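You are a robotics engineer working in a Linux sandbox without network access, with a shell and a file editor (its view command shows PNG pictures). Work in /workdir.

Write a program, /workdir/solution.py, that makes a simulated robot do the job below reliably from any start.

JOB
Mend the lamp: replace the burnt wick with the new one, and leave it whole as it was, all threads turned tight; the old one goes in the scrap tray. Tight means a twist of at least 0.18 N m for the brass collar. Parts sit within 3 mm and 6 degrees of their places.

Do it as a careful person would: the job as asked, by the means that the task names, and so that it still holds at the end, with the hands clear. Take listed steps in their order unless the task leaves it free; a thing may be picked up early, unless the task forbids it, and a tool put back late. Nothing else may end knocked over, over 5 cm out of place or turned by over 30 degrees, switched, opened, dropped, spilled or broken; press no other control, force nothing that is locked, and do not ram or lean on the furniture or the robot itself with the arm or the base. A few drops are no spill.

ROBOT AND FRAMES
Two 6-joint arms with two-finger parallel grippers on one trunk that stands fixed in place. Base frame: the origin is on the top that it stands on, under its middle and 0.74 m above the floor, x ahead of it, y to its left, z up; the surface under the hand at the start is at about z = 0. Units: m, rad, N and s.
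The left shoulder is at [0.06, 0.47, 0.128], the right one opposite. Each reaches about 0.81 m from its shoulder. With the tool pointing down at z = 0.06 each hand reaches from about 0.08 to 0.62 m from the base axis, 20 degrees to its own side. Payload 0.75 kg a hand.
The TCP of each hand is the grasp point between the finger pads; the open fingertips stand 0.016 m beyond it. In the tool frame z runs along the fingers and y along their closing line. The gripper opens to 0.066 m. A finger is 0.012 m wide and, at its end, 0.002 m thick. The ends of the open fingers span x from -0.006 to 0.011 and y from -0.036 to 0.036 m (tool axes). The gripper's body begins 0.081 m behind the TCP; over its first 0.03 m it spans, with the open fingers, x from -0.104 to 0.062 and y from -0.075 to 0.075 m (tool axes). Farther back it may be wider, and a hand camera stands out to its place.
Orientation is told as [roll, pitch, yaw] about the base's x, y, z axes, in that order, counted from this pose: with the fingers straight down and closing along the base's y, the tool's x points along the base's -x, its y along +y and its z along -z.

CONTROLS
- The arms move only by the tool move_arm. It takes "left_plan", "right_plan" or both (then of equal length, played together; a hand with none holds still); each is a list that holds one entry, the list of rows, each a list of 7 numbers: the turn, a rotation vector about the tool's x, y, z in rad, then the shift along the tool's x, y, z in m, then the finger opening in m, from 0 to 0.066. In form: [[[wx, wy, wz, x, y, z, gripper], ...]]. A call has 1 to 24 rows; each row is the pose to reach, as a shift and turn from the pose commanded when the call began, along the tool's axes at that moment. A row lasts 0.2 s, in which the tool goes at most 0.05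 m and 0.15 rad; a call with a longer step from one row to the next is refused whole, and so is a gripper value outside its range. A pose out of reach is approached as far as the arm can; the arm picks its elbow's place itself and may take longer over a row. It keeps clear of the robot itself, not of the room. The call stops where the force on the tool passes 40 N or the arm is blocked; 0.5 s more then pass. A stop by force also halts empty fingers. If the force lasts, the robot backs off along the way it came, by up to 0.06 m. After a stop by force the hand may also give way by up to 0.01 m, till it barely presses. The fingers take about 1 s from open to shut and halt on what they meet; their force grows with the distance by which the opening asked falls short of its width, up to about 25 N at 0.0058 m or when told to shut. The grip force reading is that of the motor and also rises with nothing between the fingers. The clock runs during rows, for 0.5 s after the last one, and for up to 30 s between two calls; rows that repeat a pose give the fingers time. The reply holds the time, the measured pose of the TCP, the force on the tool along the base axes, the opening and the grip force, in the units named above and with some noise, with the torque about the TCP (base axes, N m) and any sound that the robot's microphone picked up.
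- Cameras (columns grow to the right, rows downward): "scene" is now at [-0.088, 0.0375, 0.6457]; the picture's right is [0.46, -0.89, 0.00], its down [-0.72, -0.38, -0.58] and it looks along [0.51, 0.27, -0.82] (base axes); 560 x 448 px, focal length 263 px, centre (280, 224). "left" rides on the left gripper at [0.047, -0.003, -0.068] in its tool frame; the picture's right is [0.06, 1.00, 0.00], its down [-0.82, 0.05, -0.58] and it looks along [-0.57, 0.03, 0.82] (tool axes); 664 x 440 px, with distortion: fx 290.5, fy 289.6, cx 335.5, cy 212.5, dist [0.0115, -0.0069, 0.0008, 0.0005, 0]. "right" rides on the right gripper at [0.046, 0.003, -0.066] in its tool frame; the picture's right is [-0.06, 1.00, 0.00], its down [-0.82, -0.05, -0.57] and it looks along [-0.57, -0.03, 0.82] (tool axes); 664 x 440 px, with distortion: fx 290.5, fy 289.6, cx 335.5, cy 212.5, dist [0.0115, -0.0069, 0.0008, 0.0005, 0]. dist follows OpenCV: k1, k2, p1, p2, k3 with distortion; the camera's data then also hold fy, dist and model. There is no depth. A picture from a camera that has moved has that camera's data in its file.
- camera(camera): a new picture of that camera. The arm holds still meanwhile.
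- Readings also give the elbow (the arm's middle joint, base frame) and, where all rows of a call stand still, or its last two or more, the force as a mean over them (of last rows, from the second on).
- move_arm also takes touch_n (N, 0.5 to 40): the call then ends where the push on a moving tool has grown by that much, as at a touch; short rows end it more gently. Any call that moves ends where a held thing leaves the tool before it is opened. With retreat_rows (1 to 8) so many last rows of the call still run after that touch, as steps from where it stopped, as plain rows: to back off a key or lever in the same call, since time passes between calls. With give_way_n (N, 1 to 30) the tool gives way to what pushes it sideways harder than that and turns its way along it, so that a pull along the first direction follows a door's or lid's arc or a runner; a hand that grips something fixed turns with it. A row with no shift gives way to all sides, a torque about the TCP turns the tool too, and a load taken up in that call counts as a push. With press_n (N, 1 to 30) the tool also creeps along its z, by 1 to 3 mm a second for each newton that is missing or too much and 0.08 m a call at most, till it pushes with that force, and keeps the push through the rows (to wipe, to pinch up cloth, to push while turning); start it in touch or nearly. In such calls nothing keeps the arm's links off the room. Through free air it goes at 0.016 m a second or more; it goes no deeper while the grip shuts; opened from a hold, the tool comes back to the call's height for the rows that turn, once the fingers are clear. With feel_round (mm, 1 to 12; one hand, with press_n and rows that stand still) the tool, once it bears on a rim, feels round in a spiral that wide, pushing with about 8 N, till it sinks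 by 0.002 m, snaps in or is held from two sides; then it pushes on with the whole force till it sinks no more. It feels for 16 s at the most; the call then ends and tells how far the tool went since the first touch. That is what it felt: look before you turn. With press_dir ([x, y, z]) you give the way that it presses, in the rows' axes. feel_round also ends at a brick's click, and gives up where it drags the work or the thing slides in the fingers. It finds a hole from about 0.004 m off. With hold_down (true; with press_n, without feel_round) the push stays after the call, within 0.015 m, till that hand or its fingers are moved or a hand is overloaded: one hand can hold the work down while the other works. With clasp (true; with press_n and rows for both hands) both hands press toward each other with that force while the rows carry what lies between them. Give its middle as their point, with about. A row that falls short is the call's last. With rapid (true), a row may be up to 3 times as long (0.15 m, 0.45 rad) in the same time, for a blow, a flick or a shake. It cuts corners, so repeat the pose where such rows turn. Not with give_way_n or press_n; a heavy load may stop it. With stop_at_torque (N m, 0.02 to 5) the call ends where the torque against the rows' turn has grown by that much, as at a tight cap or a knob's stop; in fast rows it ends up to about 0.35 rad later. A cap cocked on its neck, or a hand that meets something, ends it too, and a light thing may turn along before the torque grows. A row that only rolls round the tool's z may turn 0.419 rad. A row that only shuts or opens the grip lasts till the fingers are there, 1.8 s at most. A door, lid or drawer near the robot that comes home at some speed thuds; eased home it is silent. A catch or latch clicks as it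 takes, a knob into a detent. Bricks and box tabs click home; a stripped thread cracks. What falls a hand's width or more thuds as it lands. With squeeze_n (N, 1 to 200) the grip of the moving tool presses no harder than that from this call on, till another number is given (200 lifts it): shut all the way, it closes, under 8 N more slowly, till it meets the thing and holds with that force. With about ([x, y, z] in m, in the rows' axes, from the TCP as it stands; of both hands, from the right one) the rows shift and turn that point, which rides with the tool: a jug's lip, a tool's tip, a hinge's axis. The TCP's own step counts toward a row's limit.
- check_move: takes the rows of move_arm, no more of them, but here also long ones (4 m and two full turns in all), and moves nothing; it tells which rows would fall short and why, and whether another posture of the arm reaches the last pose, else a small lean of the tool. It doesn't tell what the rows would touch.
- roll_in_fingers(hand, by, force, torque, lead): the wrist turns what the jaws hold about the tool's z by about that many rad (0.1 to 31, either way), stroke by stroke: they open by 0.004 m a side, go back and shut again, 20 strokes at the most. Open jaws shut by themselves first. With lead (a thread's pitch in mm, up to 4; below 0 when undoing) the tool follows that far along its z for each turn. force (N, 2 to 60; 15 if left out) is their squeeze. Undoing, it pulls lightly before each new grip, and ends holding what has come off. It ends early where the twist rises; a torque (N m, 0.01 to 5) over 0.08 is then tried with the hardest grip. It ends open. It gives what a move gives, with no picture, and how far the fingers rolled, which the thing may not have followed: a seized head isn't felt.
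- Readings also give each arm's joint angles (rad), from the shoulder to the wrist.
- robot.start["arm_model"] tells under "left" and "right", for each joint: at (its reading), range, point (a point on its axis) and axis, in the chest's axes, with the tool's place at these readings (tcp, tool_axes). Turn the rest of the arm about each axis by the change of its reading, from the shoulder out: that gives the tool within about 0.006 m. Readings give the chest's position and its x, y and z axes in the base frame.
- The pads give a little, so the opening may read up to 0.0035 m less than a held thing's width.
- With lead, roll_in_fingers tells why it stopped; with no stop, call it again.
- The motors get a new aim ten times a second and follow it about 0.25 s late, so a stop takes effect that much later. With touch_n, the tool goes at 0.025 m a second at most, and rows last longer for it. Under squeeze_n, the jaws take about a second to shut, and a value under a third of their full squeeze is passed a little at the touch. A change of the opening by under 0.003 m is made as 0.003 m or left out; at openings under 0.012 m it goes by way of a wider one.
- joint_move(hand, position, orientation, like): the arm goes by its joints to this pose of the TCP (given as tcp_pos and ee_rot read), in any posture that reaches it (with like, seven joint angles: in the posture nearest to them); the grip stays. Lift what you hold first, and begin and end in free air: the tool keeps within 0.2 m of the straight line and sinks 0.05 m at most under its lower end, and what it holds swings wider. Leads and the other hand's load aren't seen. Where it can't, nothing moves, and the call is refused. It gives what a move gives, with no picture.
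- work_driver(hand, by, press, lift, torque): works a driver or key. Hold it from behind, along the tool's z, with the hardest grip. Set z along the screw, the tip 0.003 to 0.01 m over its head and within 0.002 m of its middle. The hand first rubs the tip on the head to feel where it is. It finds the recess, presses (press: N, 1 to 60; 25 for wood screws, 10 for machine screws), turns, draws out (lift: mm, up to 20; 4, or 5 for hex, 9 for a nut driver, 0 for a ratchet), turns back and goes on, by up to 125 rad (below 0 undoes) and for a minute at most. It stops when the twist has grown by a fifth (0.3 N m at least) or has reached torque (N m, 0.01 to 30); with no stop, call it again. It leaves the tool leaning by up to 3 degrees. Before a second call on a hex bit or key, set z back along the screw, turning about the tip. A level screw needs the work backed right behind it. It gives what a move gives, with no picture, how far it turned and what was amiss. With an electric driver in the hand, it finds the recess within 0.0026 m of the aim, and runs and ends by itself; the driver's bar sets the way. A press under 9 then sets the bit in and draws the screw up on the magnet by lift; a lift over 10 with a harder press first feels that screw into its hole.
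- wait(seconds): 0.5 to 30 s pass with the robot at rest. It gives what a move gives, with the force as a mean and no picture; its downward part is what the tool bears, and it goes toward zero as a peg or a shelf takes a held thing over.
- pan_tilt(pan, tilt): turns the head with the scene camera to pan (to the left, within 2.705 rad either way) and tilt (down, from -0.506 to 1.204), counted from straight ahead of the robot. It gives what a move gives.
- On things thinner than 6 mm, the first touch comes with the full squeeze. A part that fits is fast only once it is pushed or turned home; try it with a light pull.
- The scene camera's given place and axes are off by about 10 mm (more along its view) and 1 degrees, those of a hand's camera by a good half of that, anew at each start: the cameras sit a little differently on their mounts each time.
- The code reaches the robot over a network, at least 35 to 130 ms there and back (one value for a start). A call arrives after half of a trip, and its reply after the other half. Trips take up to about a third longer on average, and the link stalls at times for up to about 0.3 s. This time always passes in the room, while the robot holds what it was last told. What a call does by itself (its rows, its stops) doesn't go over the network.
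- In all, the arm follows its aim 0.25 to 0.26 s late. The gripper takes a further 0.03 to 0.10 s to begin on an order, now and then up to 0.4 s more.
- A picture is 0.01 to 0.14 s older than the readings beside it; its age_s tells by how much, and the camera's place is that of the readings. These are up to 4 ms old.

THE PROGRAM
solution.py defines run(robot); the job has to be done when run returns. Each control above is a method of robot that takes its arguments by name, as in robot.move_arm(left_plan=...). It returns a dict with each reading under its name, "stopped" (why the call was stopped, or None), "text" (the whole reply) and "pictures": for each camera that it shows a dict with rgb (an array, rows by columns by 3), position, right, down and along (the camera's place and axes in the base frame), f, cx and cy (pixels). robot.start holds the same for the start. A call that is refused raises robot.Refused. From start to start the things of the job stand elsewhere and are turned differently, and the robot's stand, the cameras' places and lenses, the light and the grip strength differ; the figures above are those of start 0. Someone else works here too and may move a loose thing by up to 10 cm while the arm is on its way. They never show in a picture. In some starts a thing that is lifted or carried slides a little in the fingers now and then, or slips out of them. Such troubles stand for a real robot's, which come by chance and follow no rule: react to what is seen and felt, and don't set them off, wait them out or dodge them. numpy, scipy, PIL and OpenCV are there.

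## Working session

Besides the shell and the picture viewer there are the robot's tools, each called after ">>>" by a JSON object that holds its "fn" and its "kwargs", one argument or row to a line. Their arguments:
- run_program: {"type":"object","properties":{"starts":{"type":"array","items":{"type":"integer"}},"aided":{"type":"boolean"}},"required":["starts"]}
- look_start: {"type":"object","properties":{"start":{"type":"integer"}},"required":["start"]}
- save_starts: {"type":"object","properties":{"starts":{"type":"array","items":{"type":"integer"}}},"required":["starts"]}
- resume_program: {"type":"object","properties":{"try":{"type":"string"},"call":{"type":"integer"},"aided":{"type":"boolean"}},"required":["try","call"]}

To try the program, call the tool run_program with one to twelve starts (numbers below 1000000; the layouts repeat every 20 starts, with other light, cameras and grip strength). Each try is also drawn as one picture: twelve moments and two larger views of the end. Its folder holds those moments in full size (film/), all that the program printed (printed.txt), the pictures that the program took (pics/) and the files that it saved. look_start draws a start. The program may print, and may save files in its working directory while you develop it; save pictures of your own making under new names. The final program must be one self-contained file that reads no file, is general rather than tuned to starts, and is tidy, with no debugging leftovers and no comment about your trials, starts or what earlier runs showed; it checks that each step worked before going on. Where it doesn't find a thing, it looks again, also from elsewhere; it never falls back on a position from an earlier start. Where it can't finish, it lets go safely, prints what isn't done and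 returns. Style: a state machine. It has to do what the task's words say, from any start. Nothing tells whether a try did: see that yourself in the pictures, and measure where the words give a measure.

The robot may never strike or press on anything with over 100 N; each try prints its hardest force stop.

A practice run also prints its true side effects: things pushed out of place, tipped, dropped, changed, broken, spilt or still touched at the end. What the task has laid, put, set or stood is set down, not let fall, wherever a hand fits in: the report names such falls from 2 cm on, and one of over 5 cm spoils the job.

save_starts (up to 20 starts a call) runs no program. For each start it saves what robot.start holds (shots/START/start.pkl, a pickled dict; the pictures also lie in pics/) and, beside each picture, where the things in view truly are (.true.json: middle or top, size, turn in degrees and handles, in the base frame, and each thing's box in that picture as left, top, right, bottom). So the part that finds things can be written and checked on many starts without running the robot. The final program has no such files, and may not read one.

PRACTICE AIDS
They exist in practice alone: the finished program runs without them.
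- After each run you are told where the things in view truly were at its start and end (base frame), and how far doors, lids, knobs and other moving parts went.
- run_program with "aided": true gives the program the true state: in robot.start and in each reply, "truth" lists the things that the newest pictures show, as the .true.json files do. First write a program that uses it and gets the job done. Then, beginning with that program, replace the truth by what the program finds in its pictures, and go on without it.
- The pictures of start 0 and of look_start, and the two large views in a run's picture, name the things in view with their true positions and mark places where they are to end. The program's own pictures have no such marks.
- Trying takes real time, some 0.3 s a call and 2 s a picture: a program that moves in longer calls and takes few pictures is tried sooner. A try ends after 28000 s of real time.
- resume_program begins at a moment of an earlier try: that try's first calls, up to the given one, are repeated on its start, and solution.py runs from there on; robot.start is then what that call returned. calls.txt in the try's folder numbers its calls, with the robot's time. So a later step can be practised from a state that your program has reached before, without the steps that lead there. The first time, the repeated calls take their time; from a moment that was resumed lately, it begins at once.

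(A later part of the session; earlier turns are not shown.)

```bash
cd /workdir && cat src/e_job.py
```

```text
from d_hand import *


# --------------------------------------------------------------------- job

class Part:
    """A part of the lamp. Its foot is at seat when it is fitted, and begins to go in at
    entry. The TCP holds it at hold above its foot, where it is width wide."""

    def __init__(self, name, shape, seat, entry, hold, width, opening, squeeze):
        self.name, self.shape, self.seat, self.entry = name, shape, seat, entry
        self.hold, self.width, self.opening, self.squeeze = hold, width, opening, squeeze
        self.model = Stack((shape, 0))
        self.across = 0.0 if shape is COLLAR else 0.0025  # where along the tool's x its axis lies

    def fills(self, gap):
        return -0.007 < gap - self.width < 0.004


BURNT = Part("burnt wick", OLD_WICK, 0.072, 0.100, 0.052, 0.015, 0.040, 200)
FRESH = Part("new wick", NEW_WICK, 0.072, 0.100, 0.052, 0.015, 0.040, 200)
RING = Part("brass collar", COLLAR, 0.091, 0.127, 0.020, 0.056, OPEN, 200)
CAP = Part("flame cone", CONE, 0.107, 0.130, 0.032, 0.035, 0.050, 200)
GLASS = Part("glass chimney", CHIMNEY, 0.107, 0.122, 0.120, 0.037, OPEN, 18)
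WHOLE = [FRESH, RING, CAP, GLASS]

THREAD = 0.006      # how far the collar rises until it is free
STROKE = 2.6        # the wrist turns between this and its opposite
TABLE = np.array([0.25, 0.05, 0.0])
RESTS = {"left": np.array([0.24, 0.46, 0.28]), "right": np.array([0.28, -0.44, 0.28])}


def gripper_points(gap):
    """Points that fill the gripper, in the tool's axes."""
    body = np.mgrid[-0.104:0.07:13j, -0.075:0.075:11j, -0.11:-0.075:2j].reshape(3, -1).T
    blades = [a + np.linspace(0, 1, 4)[:, None] * (b - a) for block in finger_blocks(gap) for a, b in zip(block, block[3:])]
    return np.vstack([body, *blades])


def standing(pose, height):
    """An upright pose that shares with the given one its point at that height."""
    return Pose(p=pose(UP * height) - UP * height)


class Mender:
    def __init__(self, robot):
        self.robot = robot
        self.left, self.right = Hand(robot, "left"), Hand(robot, "right")
        self.lamp = self.tray = self.scene = None
        self.fitted = [BURNT, RING, CAP, GLASS]
        self.loose = {}
        self.rise = 0.0
        self.scrapped = self.tight = False

    # ---- what stands where

    def seat(self, part):
        return part.seat + self.rise * (part is RING)

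    def obstacles(self, but=None):
        """Upright cylinders: place, radius and height."""
        things = [(np.zeros(3), 0.06, 0.05), (self.tray, 0.09, 0.025), (self.lamp, 0.066, 0.015), (self.lamp, 0.051, 0.1)]
        things += [(self.lamp, part.shape.radius, self.seat(part) + part.shape.height) for part in self.fitted]
        for part, pose in self.loose.items():
            if part is not but:
                top = pose(part.shape.hull)[:, 2].max()
                things += [(pose(UP * z), part.shape.radius, top) for z in np.linspace(0, part.shape.height, 4)]
        return things

    def clearance(self, points, but=None):
        """How near the points come to the things, the head's mast or the leaflet's side of the table."""
        least = min((0.385 + 0.5 * points[:, 2] - points[:, 0]).min(), np.hypot(*points.T[:2]).min() - 0.03)
        for place, radius, top in self.obstacles(but):
            least = min(least, np.maximum(np.hypot(*(points - place).T[:2]) - radius, points[:, 2] - top).min())
        return least

    def travel(self, hand, goal):
        """Go up, across and down to a pose, over all that stands between."""
        here, points = hand.pose, gripper_points(hand.gap)
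        if hand.part:
            points = np.r_[points, hand.held(hand.part.shape.hull)]
        whole = twist(here, goal)
        if np.linalg.norm(whole[:2]) > 0.015 or np.linalg.norm(whole[3:]) > 0.5:
            middle = hand.upright((here.p + goal.p) / 2)
            way = [here, middle, goal] if abs(hand.spin) > 1.2 or np.linalg.norm(whole[3:]) > 1.5 else [here, goal]
            poses = [twisted(a, twist(a, b) * k) for a, b in zip(way, way[1:]) for k in np.linspace(0, 1, 15)]
            swept = np.vstack([pose(points) - UP * pose.p[2] for pose in poses])
            height = 0.02 - swept[:, 2].min()
            for place, radius, top in self.obstacles():
                near = np.hypot(*(swept - place).T[:2]) < radius + 0.025
                height = max(height, top + 0.015 - swept[near, 2].min(initial=1))
            way = [pose.shifted(UP * max(height - pose.p[2], 0)) for pose in way]
            if way[0].p[2] > here.p[2] + 0.003:
                hand.move(way[0], step=0.02)
            hand.move(*way[1:])
        if np.linalg.norm(twist(hand.pose, goal)) > 0.003:
            hand.move(goal, step=0.02)

    def stand_aside(self, hand):
        self.travel(hand, hand.upright(RESTS[hand.side]))

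    def grasp_pose(self, hand, part, pose, spin):
        tool = hand.upright(pose(UP * part.hold), spin)
        return tool.shifted(-part.across * tool.R[:, 0])

    def best_spin(self, hand, part, pose):
        """The wrist's turn that leaves most room round a part on the table, and that room."""
        choices = []
        for spin in np.linspace(-2.4, 2.4, 13):
            tool = self.grasp_pose(hand, part, pose, spin)
            room = self.clearance(tool(gripper_points(part.opening)), part)
            choices.append((min(room, 0.025) - 0.004 * abs(spin), spin, room))
        return max(choices)[1:]

    def within_reach(self, hand, place):
        """Whether a hand works well there, with its forearm clear of the head's mast."""
        arm, mast = (place - hand.chain.shoulder)[:2], -hand.chain.shoulder[:2]
        share = np.clip(mast @ arm / (arm @ arm), 0, 1)
        return 0.17 < np.linalg.norm(arm) < 0.56 and np.linalg.norm(mast - share * arm) > 0.12

    def free_spot(self, part, hands):
        """A bare place near the lamp with room for the part and for the hands round it."""
        places, colour, shown = plan_view(self.scene, self.scene.pose, TABLE + [0, 0.1, 0], 0.3, 0.0)
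        tint = np.linalg.norm(colour[..., 1:] - np.median(colour[shown], 0)[1:], axis=2)
        taken = places[shown & (cv2.blur(tint, (3, 3)) > 14)]
        taken = taken[np.linalg.norm(taken - self.lamp, axis=1) > 0.12]
        best = (-np.inf, None)
        for x in np.arange(0.12, 0.33, 0.02):
            for y in np.arange(-0.14, 0.26, 0.02):
                spot = Pose(p=[x, self.lamp[1] + y, 0])
                if not all(self.within_reach(hand, spot.p) for hand in hands):
                    continue
                room = [self.clearance(self.grasp_pose(hand, part, spot, 0)(gripper_points(part.opening)), part) for hand in hands]
                room.append(self.clearance(spot(part.shape.hull), part) - 0.015)
                room.append(np.linalg.norm(taken - spot.p, axis=1).min(initial=1) - part.shape.radius)
                if part is GLASS and FRESH in self.loose:
                    room.append(np.linalg.norm(self.loose[FRESH].p - spot.p) - 0.17)
                merit = min(*room, 0.03) - 0.05 * np.linalg.norm(spot.p - self.lamp) + 0.02 * y * (len(hands) == 1)
                best = max(best, (merit, spot), key=lambda choice: choice[0])
        return best[1]

    # ---- looking

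    def spot(self, hand, picture, model, guess, least):
        """Find an upright thing on the table: where it was, else round about."""
        doubt = 1 if hand.sightings else 2.5
        fit = locate(picture, model, hand.camera.inv @ guess, 0.005 * doubt, 0.025 * doubt, 0.012 * doubt)
        if fit.merit < least + 0.1:
            others = search(picture, hand.camera, model, [Pose()], guess.p, 0.13)[:2]
            fit = max([fit] + [locate(picture, model, other.pose, 0.005 * doubt, 0.025 * doubt) for other in others],
                      key=lambda fit: fit.merit)
        found = hand.camera @ fit.pose
        if fit.merit < least or abs(found.p[2]) > 0.012 * doubt or angle(found.axis, UP) > 0.08 * doubt:
            return None
        if np.linalg.norm(found.p - guess.p) > 0.008:
            hand.era += 1
        return fit.pose

    def see_lamp(self, picture):
        hand = self.left
        screens = [(part.shape, self.seat(part)) for part in self.fitted]
        seen = self.spot(hand, picture, Stack((BASE, 0), screens=screens), Pose(p=self.lamp), 0.45)
        if seen is None:
            raise Trouble("the lamp is not in sight")
        hand.calibrate("lamp", seen, 0.006)
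        self.lamp = standing(hand.camera @ seen, 0.08).p

    def see_fitted(self, picture, part):
        """Look at a part in the lamp. Gives its pose, or None."""
        screens = [(BASE, -self.seat(part))]
        screens += [(other.shape, self.seat(other) - self.seat(part)) for other in self.fitted if other is not part]
        guess = self.left.camera.inv @ Pose(p=self.lamp + UP * self.seat(part))
        fit = locate(picture, Stack((part.shape, 0), screens=screens), guess, 0.003, 0.03)
        return self.left.camera @ fit.pose if fit.merit > 0.42 else None

    def see_loose(self, hand, picture, part):
        seen = self.spot(hand, picture, part.model, self.loose[part], 0.45)
        if seen is None:
            raise Trouble(f"the {part.name} is not where it was")
        hand.calibrate(part.name, seen, 0.015)
        self.loose[part] = standing(hand.camera @ seen, part.hold)
        return self.loose[part]

    def see_load(self, hand):
        """Measure how the part sits in the fingers. Gives the picture with the part left out."""
        picture, part = hand.look(), hand.part
        fit = locate(picture, part.model, hand.load, 0.002, 0.03)
        if fit.merit > 0.4:
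            hand.load = fit.pose
        picture.cover(hand.load(part.shape.hull))
        picture.slot = None
        return picture

    # ---- handling

    def reach_for(self, hand, part, spin):
        """Bring the open fingers round a part, looking again at each step."""
        def sight():
            picture = hand.look()
            if part in self.loose:
                return self.see_loose(hand, picture, part)
            self.see_lamp(picture)
            pose = self.see_fitted(picture, part)
            if pose is None:
                raise Trouble(f"the {part.name} is not seen in the lamp")
            if part is RING:
                self.rise = np.clip(pose.p[2] - self.lamp[2] - part.seat, 0, THREAD)
            return standing(pose, part.hold)

        pose = self.loose[part] if part in self.loose else Pose(p=self.lamp + UP * self.seat(part))
        over = part.shape.height - part.hold + 0.03 + 0.02 * (part is RING and part in self.fitted)
        hand.opening = OPEN
        for lift in (over + 0.02 * (part is not GLASS), over, over, over):
            if part in self.loose:
                spin = self.best_spin(hand, part, pose)[0]
            self.travel(hand, self.grasp_pose(hand, part, pose, spin).shifted(UP * lift))
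            pose = sight()
            if np.linalg.norm(twist(hand.pose, self.grasp_pose(hand, part, pose, spin))[:2]) < 0.003:
                break
        else:
            raise Trouble(f"the hand does not come to rest over the {part.name}")
        hand.opening = part.opening
        hand.settle(self.grasp_pose(hand, part, pose, spin).shifted(UP * (over - 0.008)), 0.0015)
        for _ in range(3):
            hand.settle(self.grasp_pose(hand, part, pose, spin), 0.0008, 0.01)
            pose = sight()
            miss = np.linalg.norm(twist(hand.pose, self.grasp_pose(hand, part, pose, spin))[:3])
            if miss < 0.0015:
                break
            if miss > 0.008:
                raise Trouble(f"the {part.name} has moved")
        return pose

    def grasp(self, hand, part, pose):
        hand.shut(part)
        middle = hand.pose.inv(pose(UP * part.hold)) * [1, 0, 1]
        hand.part, hand.load = part, hand.mount @ Pose(np.diag([1.0, -1, -1]), middle + UP * part.hold)

    def placing(self, hand, foot, spin=0.0):
        """The tool's pose that stands the held part upright with its foot there."""
        R = hand.upright(foot, spin).R
        R = swing(R @ hand.held.axis, UP) @ R
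        return Pose(R, foot - R @ hand.held.p)

    def lower(self, hand, goal, beyond):
        """Go down toward the goal and that far beyond, in short steps, until the load
        bears. Gives how far above the goal that was, or None."""
        easy = None
        for height in np.arange(min(hand.pose.p[2] - goal.p[2] - 0.002, 0.04), -beyond - 0.0029, -0.003):
            hand.move(goal.shifted(UP * height), step=0.005, free=False)
            above = hand.pose.p[2] - goal.p[2]
            easy = min(hand.force[2], 4.0) if easy is None else easy
            if above - height > 0.0015 and hand.force[2] > easy + 5 or above - height > 0.004:
                return above
            easy = max(easy, min(hand.force[2], 4.0))
        return None

    def let_go(self, hand):
        """Ease off, open the fingers and rise clear of the part."""
        part = hand.part
        hand.move(hand.pose, free=False)
        hand.open(part.opening)
        hand.move(hand.pose.shifted(UP * (part.shape.height - part.hold + 0.035)), step=0.01)
        hand.opening = OPEN

    def stand(self, hand, foot):
        """Stand the held part on the table or in the tray."""
        spin = self.best_spin(hand, hand.part, Pose(p=foot))[0]
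        self.travel(hand, self.placing(hand, foot + UP * 0.03, spin))
        self.see_load(hand)
        hand.move(self.placing(hand, foot + UP * 0.008, spin), step=0.01)
        if self.lower(hand, self.placing(hand, foot, spin), 0.025) is None:
            raise Trouble(f"nothing bears the {hand.part.name}")
        pose = standing(hand.pose @ hand.held, hand.part.hold)
        self.let_go(hand)
        return pose

    # ---- states

    def survey(self):
        if self.right.pose.p[1] > -0.3:
            self.right.move(self.right.upright([*RESTS["right"][:2], self.right.pose.p[2]]))
        self.scene = picture = Picture(self.robot.camera(camera="scene")["pictures"]["scene"])
        fit = search(picture, picture.pose, Stack((BASE, 0), (COLLAR, RING.seat)), [Pose()], TABLE, 0.33)[0]
        self.lamp = (picture.pose @ fit.pose).p * [1, 1, 0]
        self.tray, depth = find_red(picture, picture.pose, TABLE + [0, 0.2, 0], 0.4)
        fit = search(picture, picture.pose, FRESH.model, [Pose()], TABLE, 0.33)[0]
        self.loose[FRESH] = Pose(p=(picture.pose @ fit.pose).p * [1, 1, 0])
        return self.decide

    def wanted(self):
        return WHOLE[len(self.fitted)] if self.scrapped and self.fitted != WHOLE else None

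    def decide(self):
        if self.right.part:
            return self.pass_on
        if self.left.part:
            return self.scrap if self.left.part is BURNT else self.fit if self.left.part is self.wanted() else self.park
        if BURNT in self.fitted:
            return self.unscrew if self.fitted[-1] is RING else self.lift_off
        if RING in self.fitted and not self.tight:
            return self.tighten
        return self.inspect if self.fitted == WHOLE else self.pick_up

    def lift_off(self):
        hand, part = self.left, self.fitted[-1]
        self.grasp(hand, part, self.reach_for(hand, part, 0.0))
        self.draw_out(part)
        return self.decide

    def draw_out(self, part):
        hand = self.left
        self.fitted.remove(part)
        top = max([BASE.height] + [self.seat(other) + other.shape.height for other in self.fitted])
        hand.move(hand.pose.shifted(UP * (self.lamp[2] + top + 0.015 - (hand.pose @ hand.held).p[2])), step=0.008)

    def see_collar(self):
        picture = self.left.look()
        self.see_lamp(picture)
        pose = self.see_fitted(picture, RING)
        if pose is None:
            raise Trouble("the collar is not seen on the lamp")
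        self.rise = pose.p[2] - self.lamp[2] - RING.seat
        return pose

    def wind_up(self, spin):
        """Roll the open fingers round the collar to the start of a stroke and centre them."""
        hand = self.left
        hand.roll(spin)
        for _ in range(3):
            pose = standing(self.see_collar(), RING.hold)
            goal = self.grasp_pose(hand, RING, pose, spin)
            miss = twist(hand.pose, goal)
            if np.linalg.norm(miss[:2]) < 0.0012 and abs(miss[2]) < 0.002:
                break
            hand.settle(goal, 0.0008)
        return pose

    def unscrew(self):
        hand = self.left
        self.reach_for(hand, RING, 0.0)
        for _ in range(7):
            pose = self.wind_up(-STROKE)
            hand.shut(RING)
            hand.roll(hand.spin + 0.3, 0.05)
            hand.roll(STROKE, 0.25)
            pose = self.see_collar()
            if self.rise > THREAD - 0.0008:
                start = hand.pose
                hand.move(start.shifted(UP * 0.004), step=0.002, free=False)
                pose = self.see_collar()
                if self.rise > THREAD + 0.0018:
                    hand.part, hand.load = RING, hand.camera.inv @ pose
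                    self.draw_out(RING)
                    hand.roll(0.0, 0.25)
                    return self.decide
                hand.move(start, free=False)
            hand.open()
        raise Trouble("the collar does not come off")

    def park(self):
        part = self.left.part
        self.loose[part] = self.stand(self.left, self.free_spot(part, [self.left]).p)
        return self.decide

    def scrap(self):
        hand = self.left
        for _ in range(3):
            self.travel(hand, self.placing(hand, self.tray + UP * 0.1 + 0.03 * unit((hand.chain.shoulder - self.tray) * [1, 1, 0])))
            tray, depth = find_red(self.see_load(hand), hand.camera, self.tray, 0.2)
            if depth < 0.02:
                raise Trouble("the scrap tray is not where it was")
            self.tray = tray
            if depth > 0.038:
                break
        self.stand(hand, self.tray + UP * 0.004)
        self.scrapped = True
        return self.decide

    def pick_up(self):
        part = self.wanted()
        hand = self.left if self.within_reach(self.left, self.loose[part].p) else self.right
        if hand is self.right:
            self.stand_aside(self.left)
        self.grasp(hand, part, self.reach_for(hand, part, 0.0))
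        del self.loose[part]
        hand.move(hand.pose.shifted(UP * 0.025), step=0.008)
        return self.decide

    def pass_on(self):
        part = self.right.part
        self.loose[part] = self.stand(self.right, self.free_spot(part, [self.left, self.right]).p)
        self.stand_aside(self.right)
        return self.decide

    def fit(self):
        hand, part = self.left, self.left.part
        spin = STROKE * (part is RING)
        top = max([BASE.height] + [self.seat(other) + other.shape.height for other in self.fitted])
        self.travel(hand, self.placing(hand, self.lamp + UP * (top + 0.016), spin))
        for height in (top + 0.008, part.entry + 0.003):
            for _ in range(4):
                self.see_lamp(self.see_load(hand))
                goal = self.placing(hand, self.lamp + UP * height, spin)
                if np.linalg.norm(((hand.pose @ hand.held).p - self.lamp)[:2]) < 0.0008:
                    break
                hand.settle(self.placing(hand, self.lamp + UP * max(height, (hand.pose @ hand.held).p[2] - self.lamp[2] - 0.004), spin))
            hand.move(goal, step=0.008)
        seat = part.seat + THREAD * (part is RING)
        above = self.lower(hand, self.placing(hand, self.lamp + UP * seat, spin), 0.006)
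        if above is None or above > 0.003:
            raise Trouble(f"the {part.name} does not go in")
        self.fitted.append(part)
        if part is RING:
            self.rise, hand.part = THREAD, None
            hand.roll(-STROKE, 0.25)
            hand.open()
        else:
            self.let_go(hand)
        return self.decide
```

```bash
cd /workdir && cat dev/dbg.py dev/e7.py dev/build.py dev/common.py dev/t12.py dev/pp.sh; ls runs
```

```text
import pickle,sys,traceback
np.set_printoptions(suppress=True,linewidth=200,precision=1,floatmode='fixed')
SHORT={'oil lamp base':'BASE','brass collar':'COL','flame cone':'CONE','glass chimney':'CHIM','new wick':'NEW','burnt wick':'OLD','scrap tray':'TRAY'}
class Spy:
    def __init__(s,r,n=0): s._r=r; s.start=r.start; s.Refused=r.Refused; s.n=n; s.views=0; s.truth={}; s.job=None; s.last=None
    def __getattr__(s,name):
        if name.startswith('__'): raise AttributeError(name)
        def call(**kw):
            s.n+=1; r=getattr(s._r,name)(**kw)
            t=[l for l in r['text'].split('\n') if l.strip() and not l.startswith(('left_','right_','chest','head','left joints','right joints','time','taken'))]
            if t and name!='camera': print('   TEXT',s.n,t)
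            ch=[]
            for x in r.get('truth',[]) or []:
                if x['name'] in SHORT and 'centre' in x:
                    v=(tuple(int(round(c*1000)) for c in x['centre'][:2]),int(round(x['foot_top_z'][0]*1000)),int(x['yaw']),int(x['tilt']))
                    if s.truth.get(x['name'])!=v: ch.append('%s%s z%d y%d t%d'%(SHORT[x['name']],*v))
                    s.truth[x['name']]=v
            s.changes=' | '.join(ch)
            if name=='camera' and ch: print('      TRUE',s.changes)
            return r
        return call
_send=Hand.send
def send(h,commands,**o):
    try: return _send(h,commands,**o)
    finally:
        pickle.dump((h.robot.n,h.side,h.angles,h.lag(),h.force,h.torque,len(commands),h.reply['stopped'],h.gap),open('arm.pkl','ab'))
        who=[f.name for f in traceback.extract_stack()[:-1] if f.name not in('run','<module>','follow','move','send','_run_code','_run_module_as_main','run_path','_run_module_code','wrapped')][-2:]
        print(f"  {h.robot.n} {h.side[0]} {'.'.join(who)} n={len(commands)} p={h.pose.p*1000} ax={np.degrees(h.pose.axis[:2])} s={h.spin:.2f} gap={h.gap*1000:.1f} f={h.force} tz={h.torque[2]:.2f} {h.reply['stopped'] or ''} {o or ''}",('| '+h.robot.changes) if h.robot.changes else '')
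Hand.send=send
_look=Hand.look
def look(h):
    pic=_look(h); r=h.robot; r.last=h
    pic.rec=dict(rgb=pic.rgb,free=np.packbits(pic.free),f=pic.f,centre=pic.centre,dist=pic.dist,cam=(h.camera.R,h.camera.p),mount=(h.mount.R,h.mount.p),gap=h.gap,fits=[],tag=str(r.n),n=r.n)
    return pic
Hand.look=look
NAMES={id(v):k for k,v in globals().items() if isinstance(v,Turned)}
_locate=locate
def locate(picture,model,guess,shift,tilt,slide=None):
    F=_locate(picture,model,guess,shift,tilt,slide)
    if hasattr(picture,'rec'):
        cam=Pose(*picture.rec['cam']); w=cam@F.pose; d=(w.p-(cam@guess).p)
        print(f"      [{picture.rec['n']}] {NAMES[id(model.layers[0][0])]} m={F.merit:.2f} s={F.support:.2f} n={F.count} at={w.p*1000} d={d*1000} tilt={np.degrees(w.axis[:2])}")
        picture.rec['fits'].append(([(NAMES[id(a)],z) for a,z in model.layers],[(NAMES[id(a)],z) for a,z in model.screens],(F.pose.R,F.pose.p),(guess.R,guess.p),F.merit))
        pickle.dump(picture.rec,open(f"v{picture.rec['n']:03d}.pkl",'wb'))
    return F
class P(pickle.Pickler):
    def persistent_id(s,o):
        if isinstance(o,Spy): return 'robot'
        if isinstance(o,Part): return [k for k,v in globals().items() if v is o][0]
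    def reducer_override(s,o):
        if isinstance(o,(Pose,Hand,Chain,Picture,Mender)): return dict,(dict(CLS=type(o).__name__,**{k:v for k,v in o.__dict__.items()}),)
        return NotImplemented
def revive(o):
    if isinstance(o,dict) and 'CLS' in o:
        x=object.__new__(globals()[o['CLS']]); x.__dict__.update({k:revive(v) for k,v in o.items() if k!='CLS'}); return x
    if isinstance(o,dict): return {k:revive(v) for k,v in o.items()}
    if isinstance(o,list): return [revive(v) for v in o]
    return o
def save(job): P(open(f'job{job.robot.n:03d}.pkl','wb')).dump(job)
def restore(robot,path):
    class U(pickle.Unpickler):
        def persistent_load(s,k): return robot if k=='robot' else globals()[k]
    return revive(U(open(path,'rb')).load())
def begin(robot):
    if RESUME:
        spy=Spy(robot,int(RESUME[-7:-4])); return restore(spy,'/workdir/runs/'+RESUME)
    return Mender(Spy(robot))
RESUME=None
def run(robot):
    job=begin(robot); state=job.decide if RESUME else job.survey
    job.tighten=job.inspect=None
    while state:
        if state.__name__!='decide':
            print('STATE',state.__name__,'call',job.robot.n); save(job)
        state=state()
    save(job); print('END',job.robot.n)
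    h=job.left
    for k in range(4):
        job.wind_up(STROKE); save(job); print('SAVE',job.robot.n)
        h.shut(RING); h.send([h.command@Pose(p=UP*0.003)])
        while h.spin>-STROKE+0.05:
            if not h.roll(max(-STROKE,h.spin-1.2),0.1,stop_at_torque=0.2): break
        else:
            h.open(); continue
        break
    for k in range(6):
        h.roll(h.spin-0.03,0.015)
    h.open(); job.see_collar()
import sys,glob,re
parts=sorted(glob.glob('/workdir/src/[a-z]_*.py'))
if len(sys.argv)>1 and sys.argv[1].startswith('upto='):
    parts=[p for p in parts if p.split('/')[-1][0]<=sys.argv[1][5]]; sys.argv.pop(1)
out=''
for p in parts+sys.argv[1:]:
    s=open(p).read(); s=re.sub(r'^from [a-z]_\w+ import \*\n','',s,flags=re.M)
    out+=('\n\n' if out else '')+s.strip('\n')+'\n'
open('/workdir/solution.py','w').write(out)
import sys,json,pickle,glob,os
sys.path.insert(0,'/workdir/src')
from a_vision import *
np.set_printoptions(suppress=True,linewidth=200,precision=3)
R0=np.diag([-1.,1,-1])
def rpy2R(r): return Rotation.from_euler('xyz', r).as_matrix() @ R0
def load(path):
    path=path[:-4] if path.endswith('.png') else path
    j=json.load(open(path+'.json')); j['rgb']=cv2.imread(path+'.png')[:,:,::-1].copy(); return Picture(j)
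def draw(pic,items,s=2,mask=False):
    im=(255*(pic.rgb[:,:,::-1]/255.)**0.7).astype(np.uint8)
    if mask: im[pic.free==0]=im[pic.free==0]//2+np.array([60,0,60],np.uint8)
    im=cv2.resize(im,None,fx=s,fy=s,interpolation=cv2.INTER_CUBIC)
    for model,pose in items:
        _,at,n,cue=pic.trace(model,pose)
        if not len(at): continue
        off,c=pic.snap(at,n,cue,1)
        for u,o,k in zip(at,off,c): cv2.circle(im,tuple(np.int32(((u+.5)*s-.5)*16)),12,(0,255,0) if abs(o)<0.8 and k>1.5 else (255,0,255),-1,cv2.LINE_AA,4)
    return im
def grid(ims,cols,out='/workdir/pics/m.png'):
    h=max(i.shape[0] for i in ims); w=max(i.shape[1] for i in ims)
    ims=[np.pad(i,((0,h-i.shape[0]),(0,w-i.shape[1]),(0,0))) for i in ims]
    while len(ims)%cols: ims.append(np.zeros_like(ims[0]))
    cv2.imwrite(out,np.vstack([np.hstack(ims[i:i+cols]) for i in range(0,len(ims),cols)]))
def view(path):
    v=pickle.load(open(path,'rb')); R=v['cam'][0]
    pic=Picture(dict(rgb=v['rgb'],f=v['f'][0],fy=v['f'][1],cx=v['centre'][0],cy=v['centre'][1],dist=v['dist'],right=R[:,0],down=R[:,1],along=R[:,2],position=v['cam'][1]))
    pic.free=np.unpackbits(v['free'])[:pic.free.size].reshape(pic.free.shape).copy()
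    v['mount']=Pose(*v['mount'])
    for k in ('pose','guess'):
        if k in v: v[k]=Pose(*v[k])
    return pic,v
from common import *
D=sys.argv[1]; ims=[]
for k in sys.argv[2:]:
    pic,v=view(f'{D}/v{int(k):03d}.pkl'); im=draw(pic,[])[:600,400:940].copy(); cv2.putText(im,k+v['tag'],(4,14),0,0.5,(0,255,0),1); ims.append(im)
grid(ims,3)
#!/bin/bash
# compact print
cat $1/printed.txt | sed 's/stop=None//; s/     TRUE brass collar/ | COL/; s/     TRUE oil lamp base/ | BASE/; s/     TRUE burnt wick/ | OLD/; s/     TRUE new wick/ | NEW/; s/     TRUE flame cone/ | CONE/; s/     TRUE glass chimney/ | CHIM/; s/yaw //; s/tilt /t/; s/lag=\[[^]]*\]//' | sed ':a;N;$!ba;s/\n | / | /g' | cut -c1-${2:-260}
002_start0
003_start0
003_start19
004_start0
005_start0
006_start0
007_start0
008_start0
009_start0
010_start0
011_start0
```

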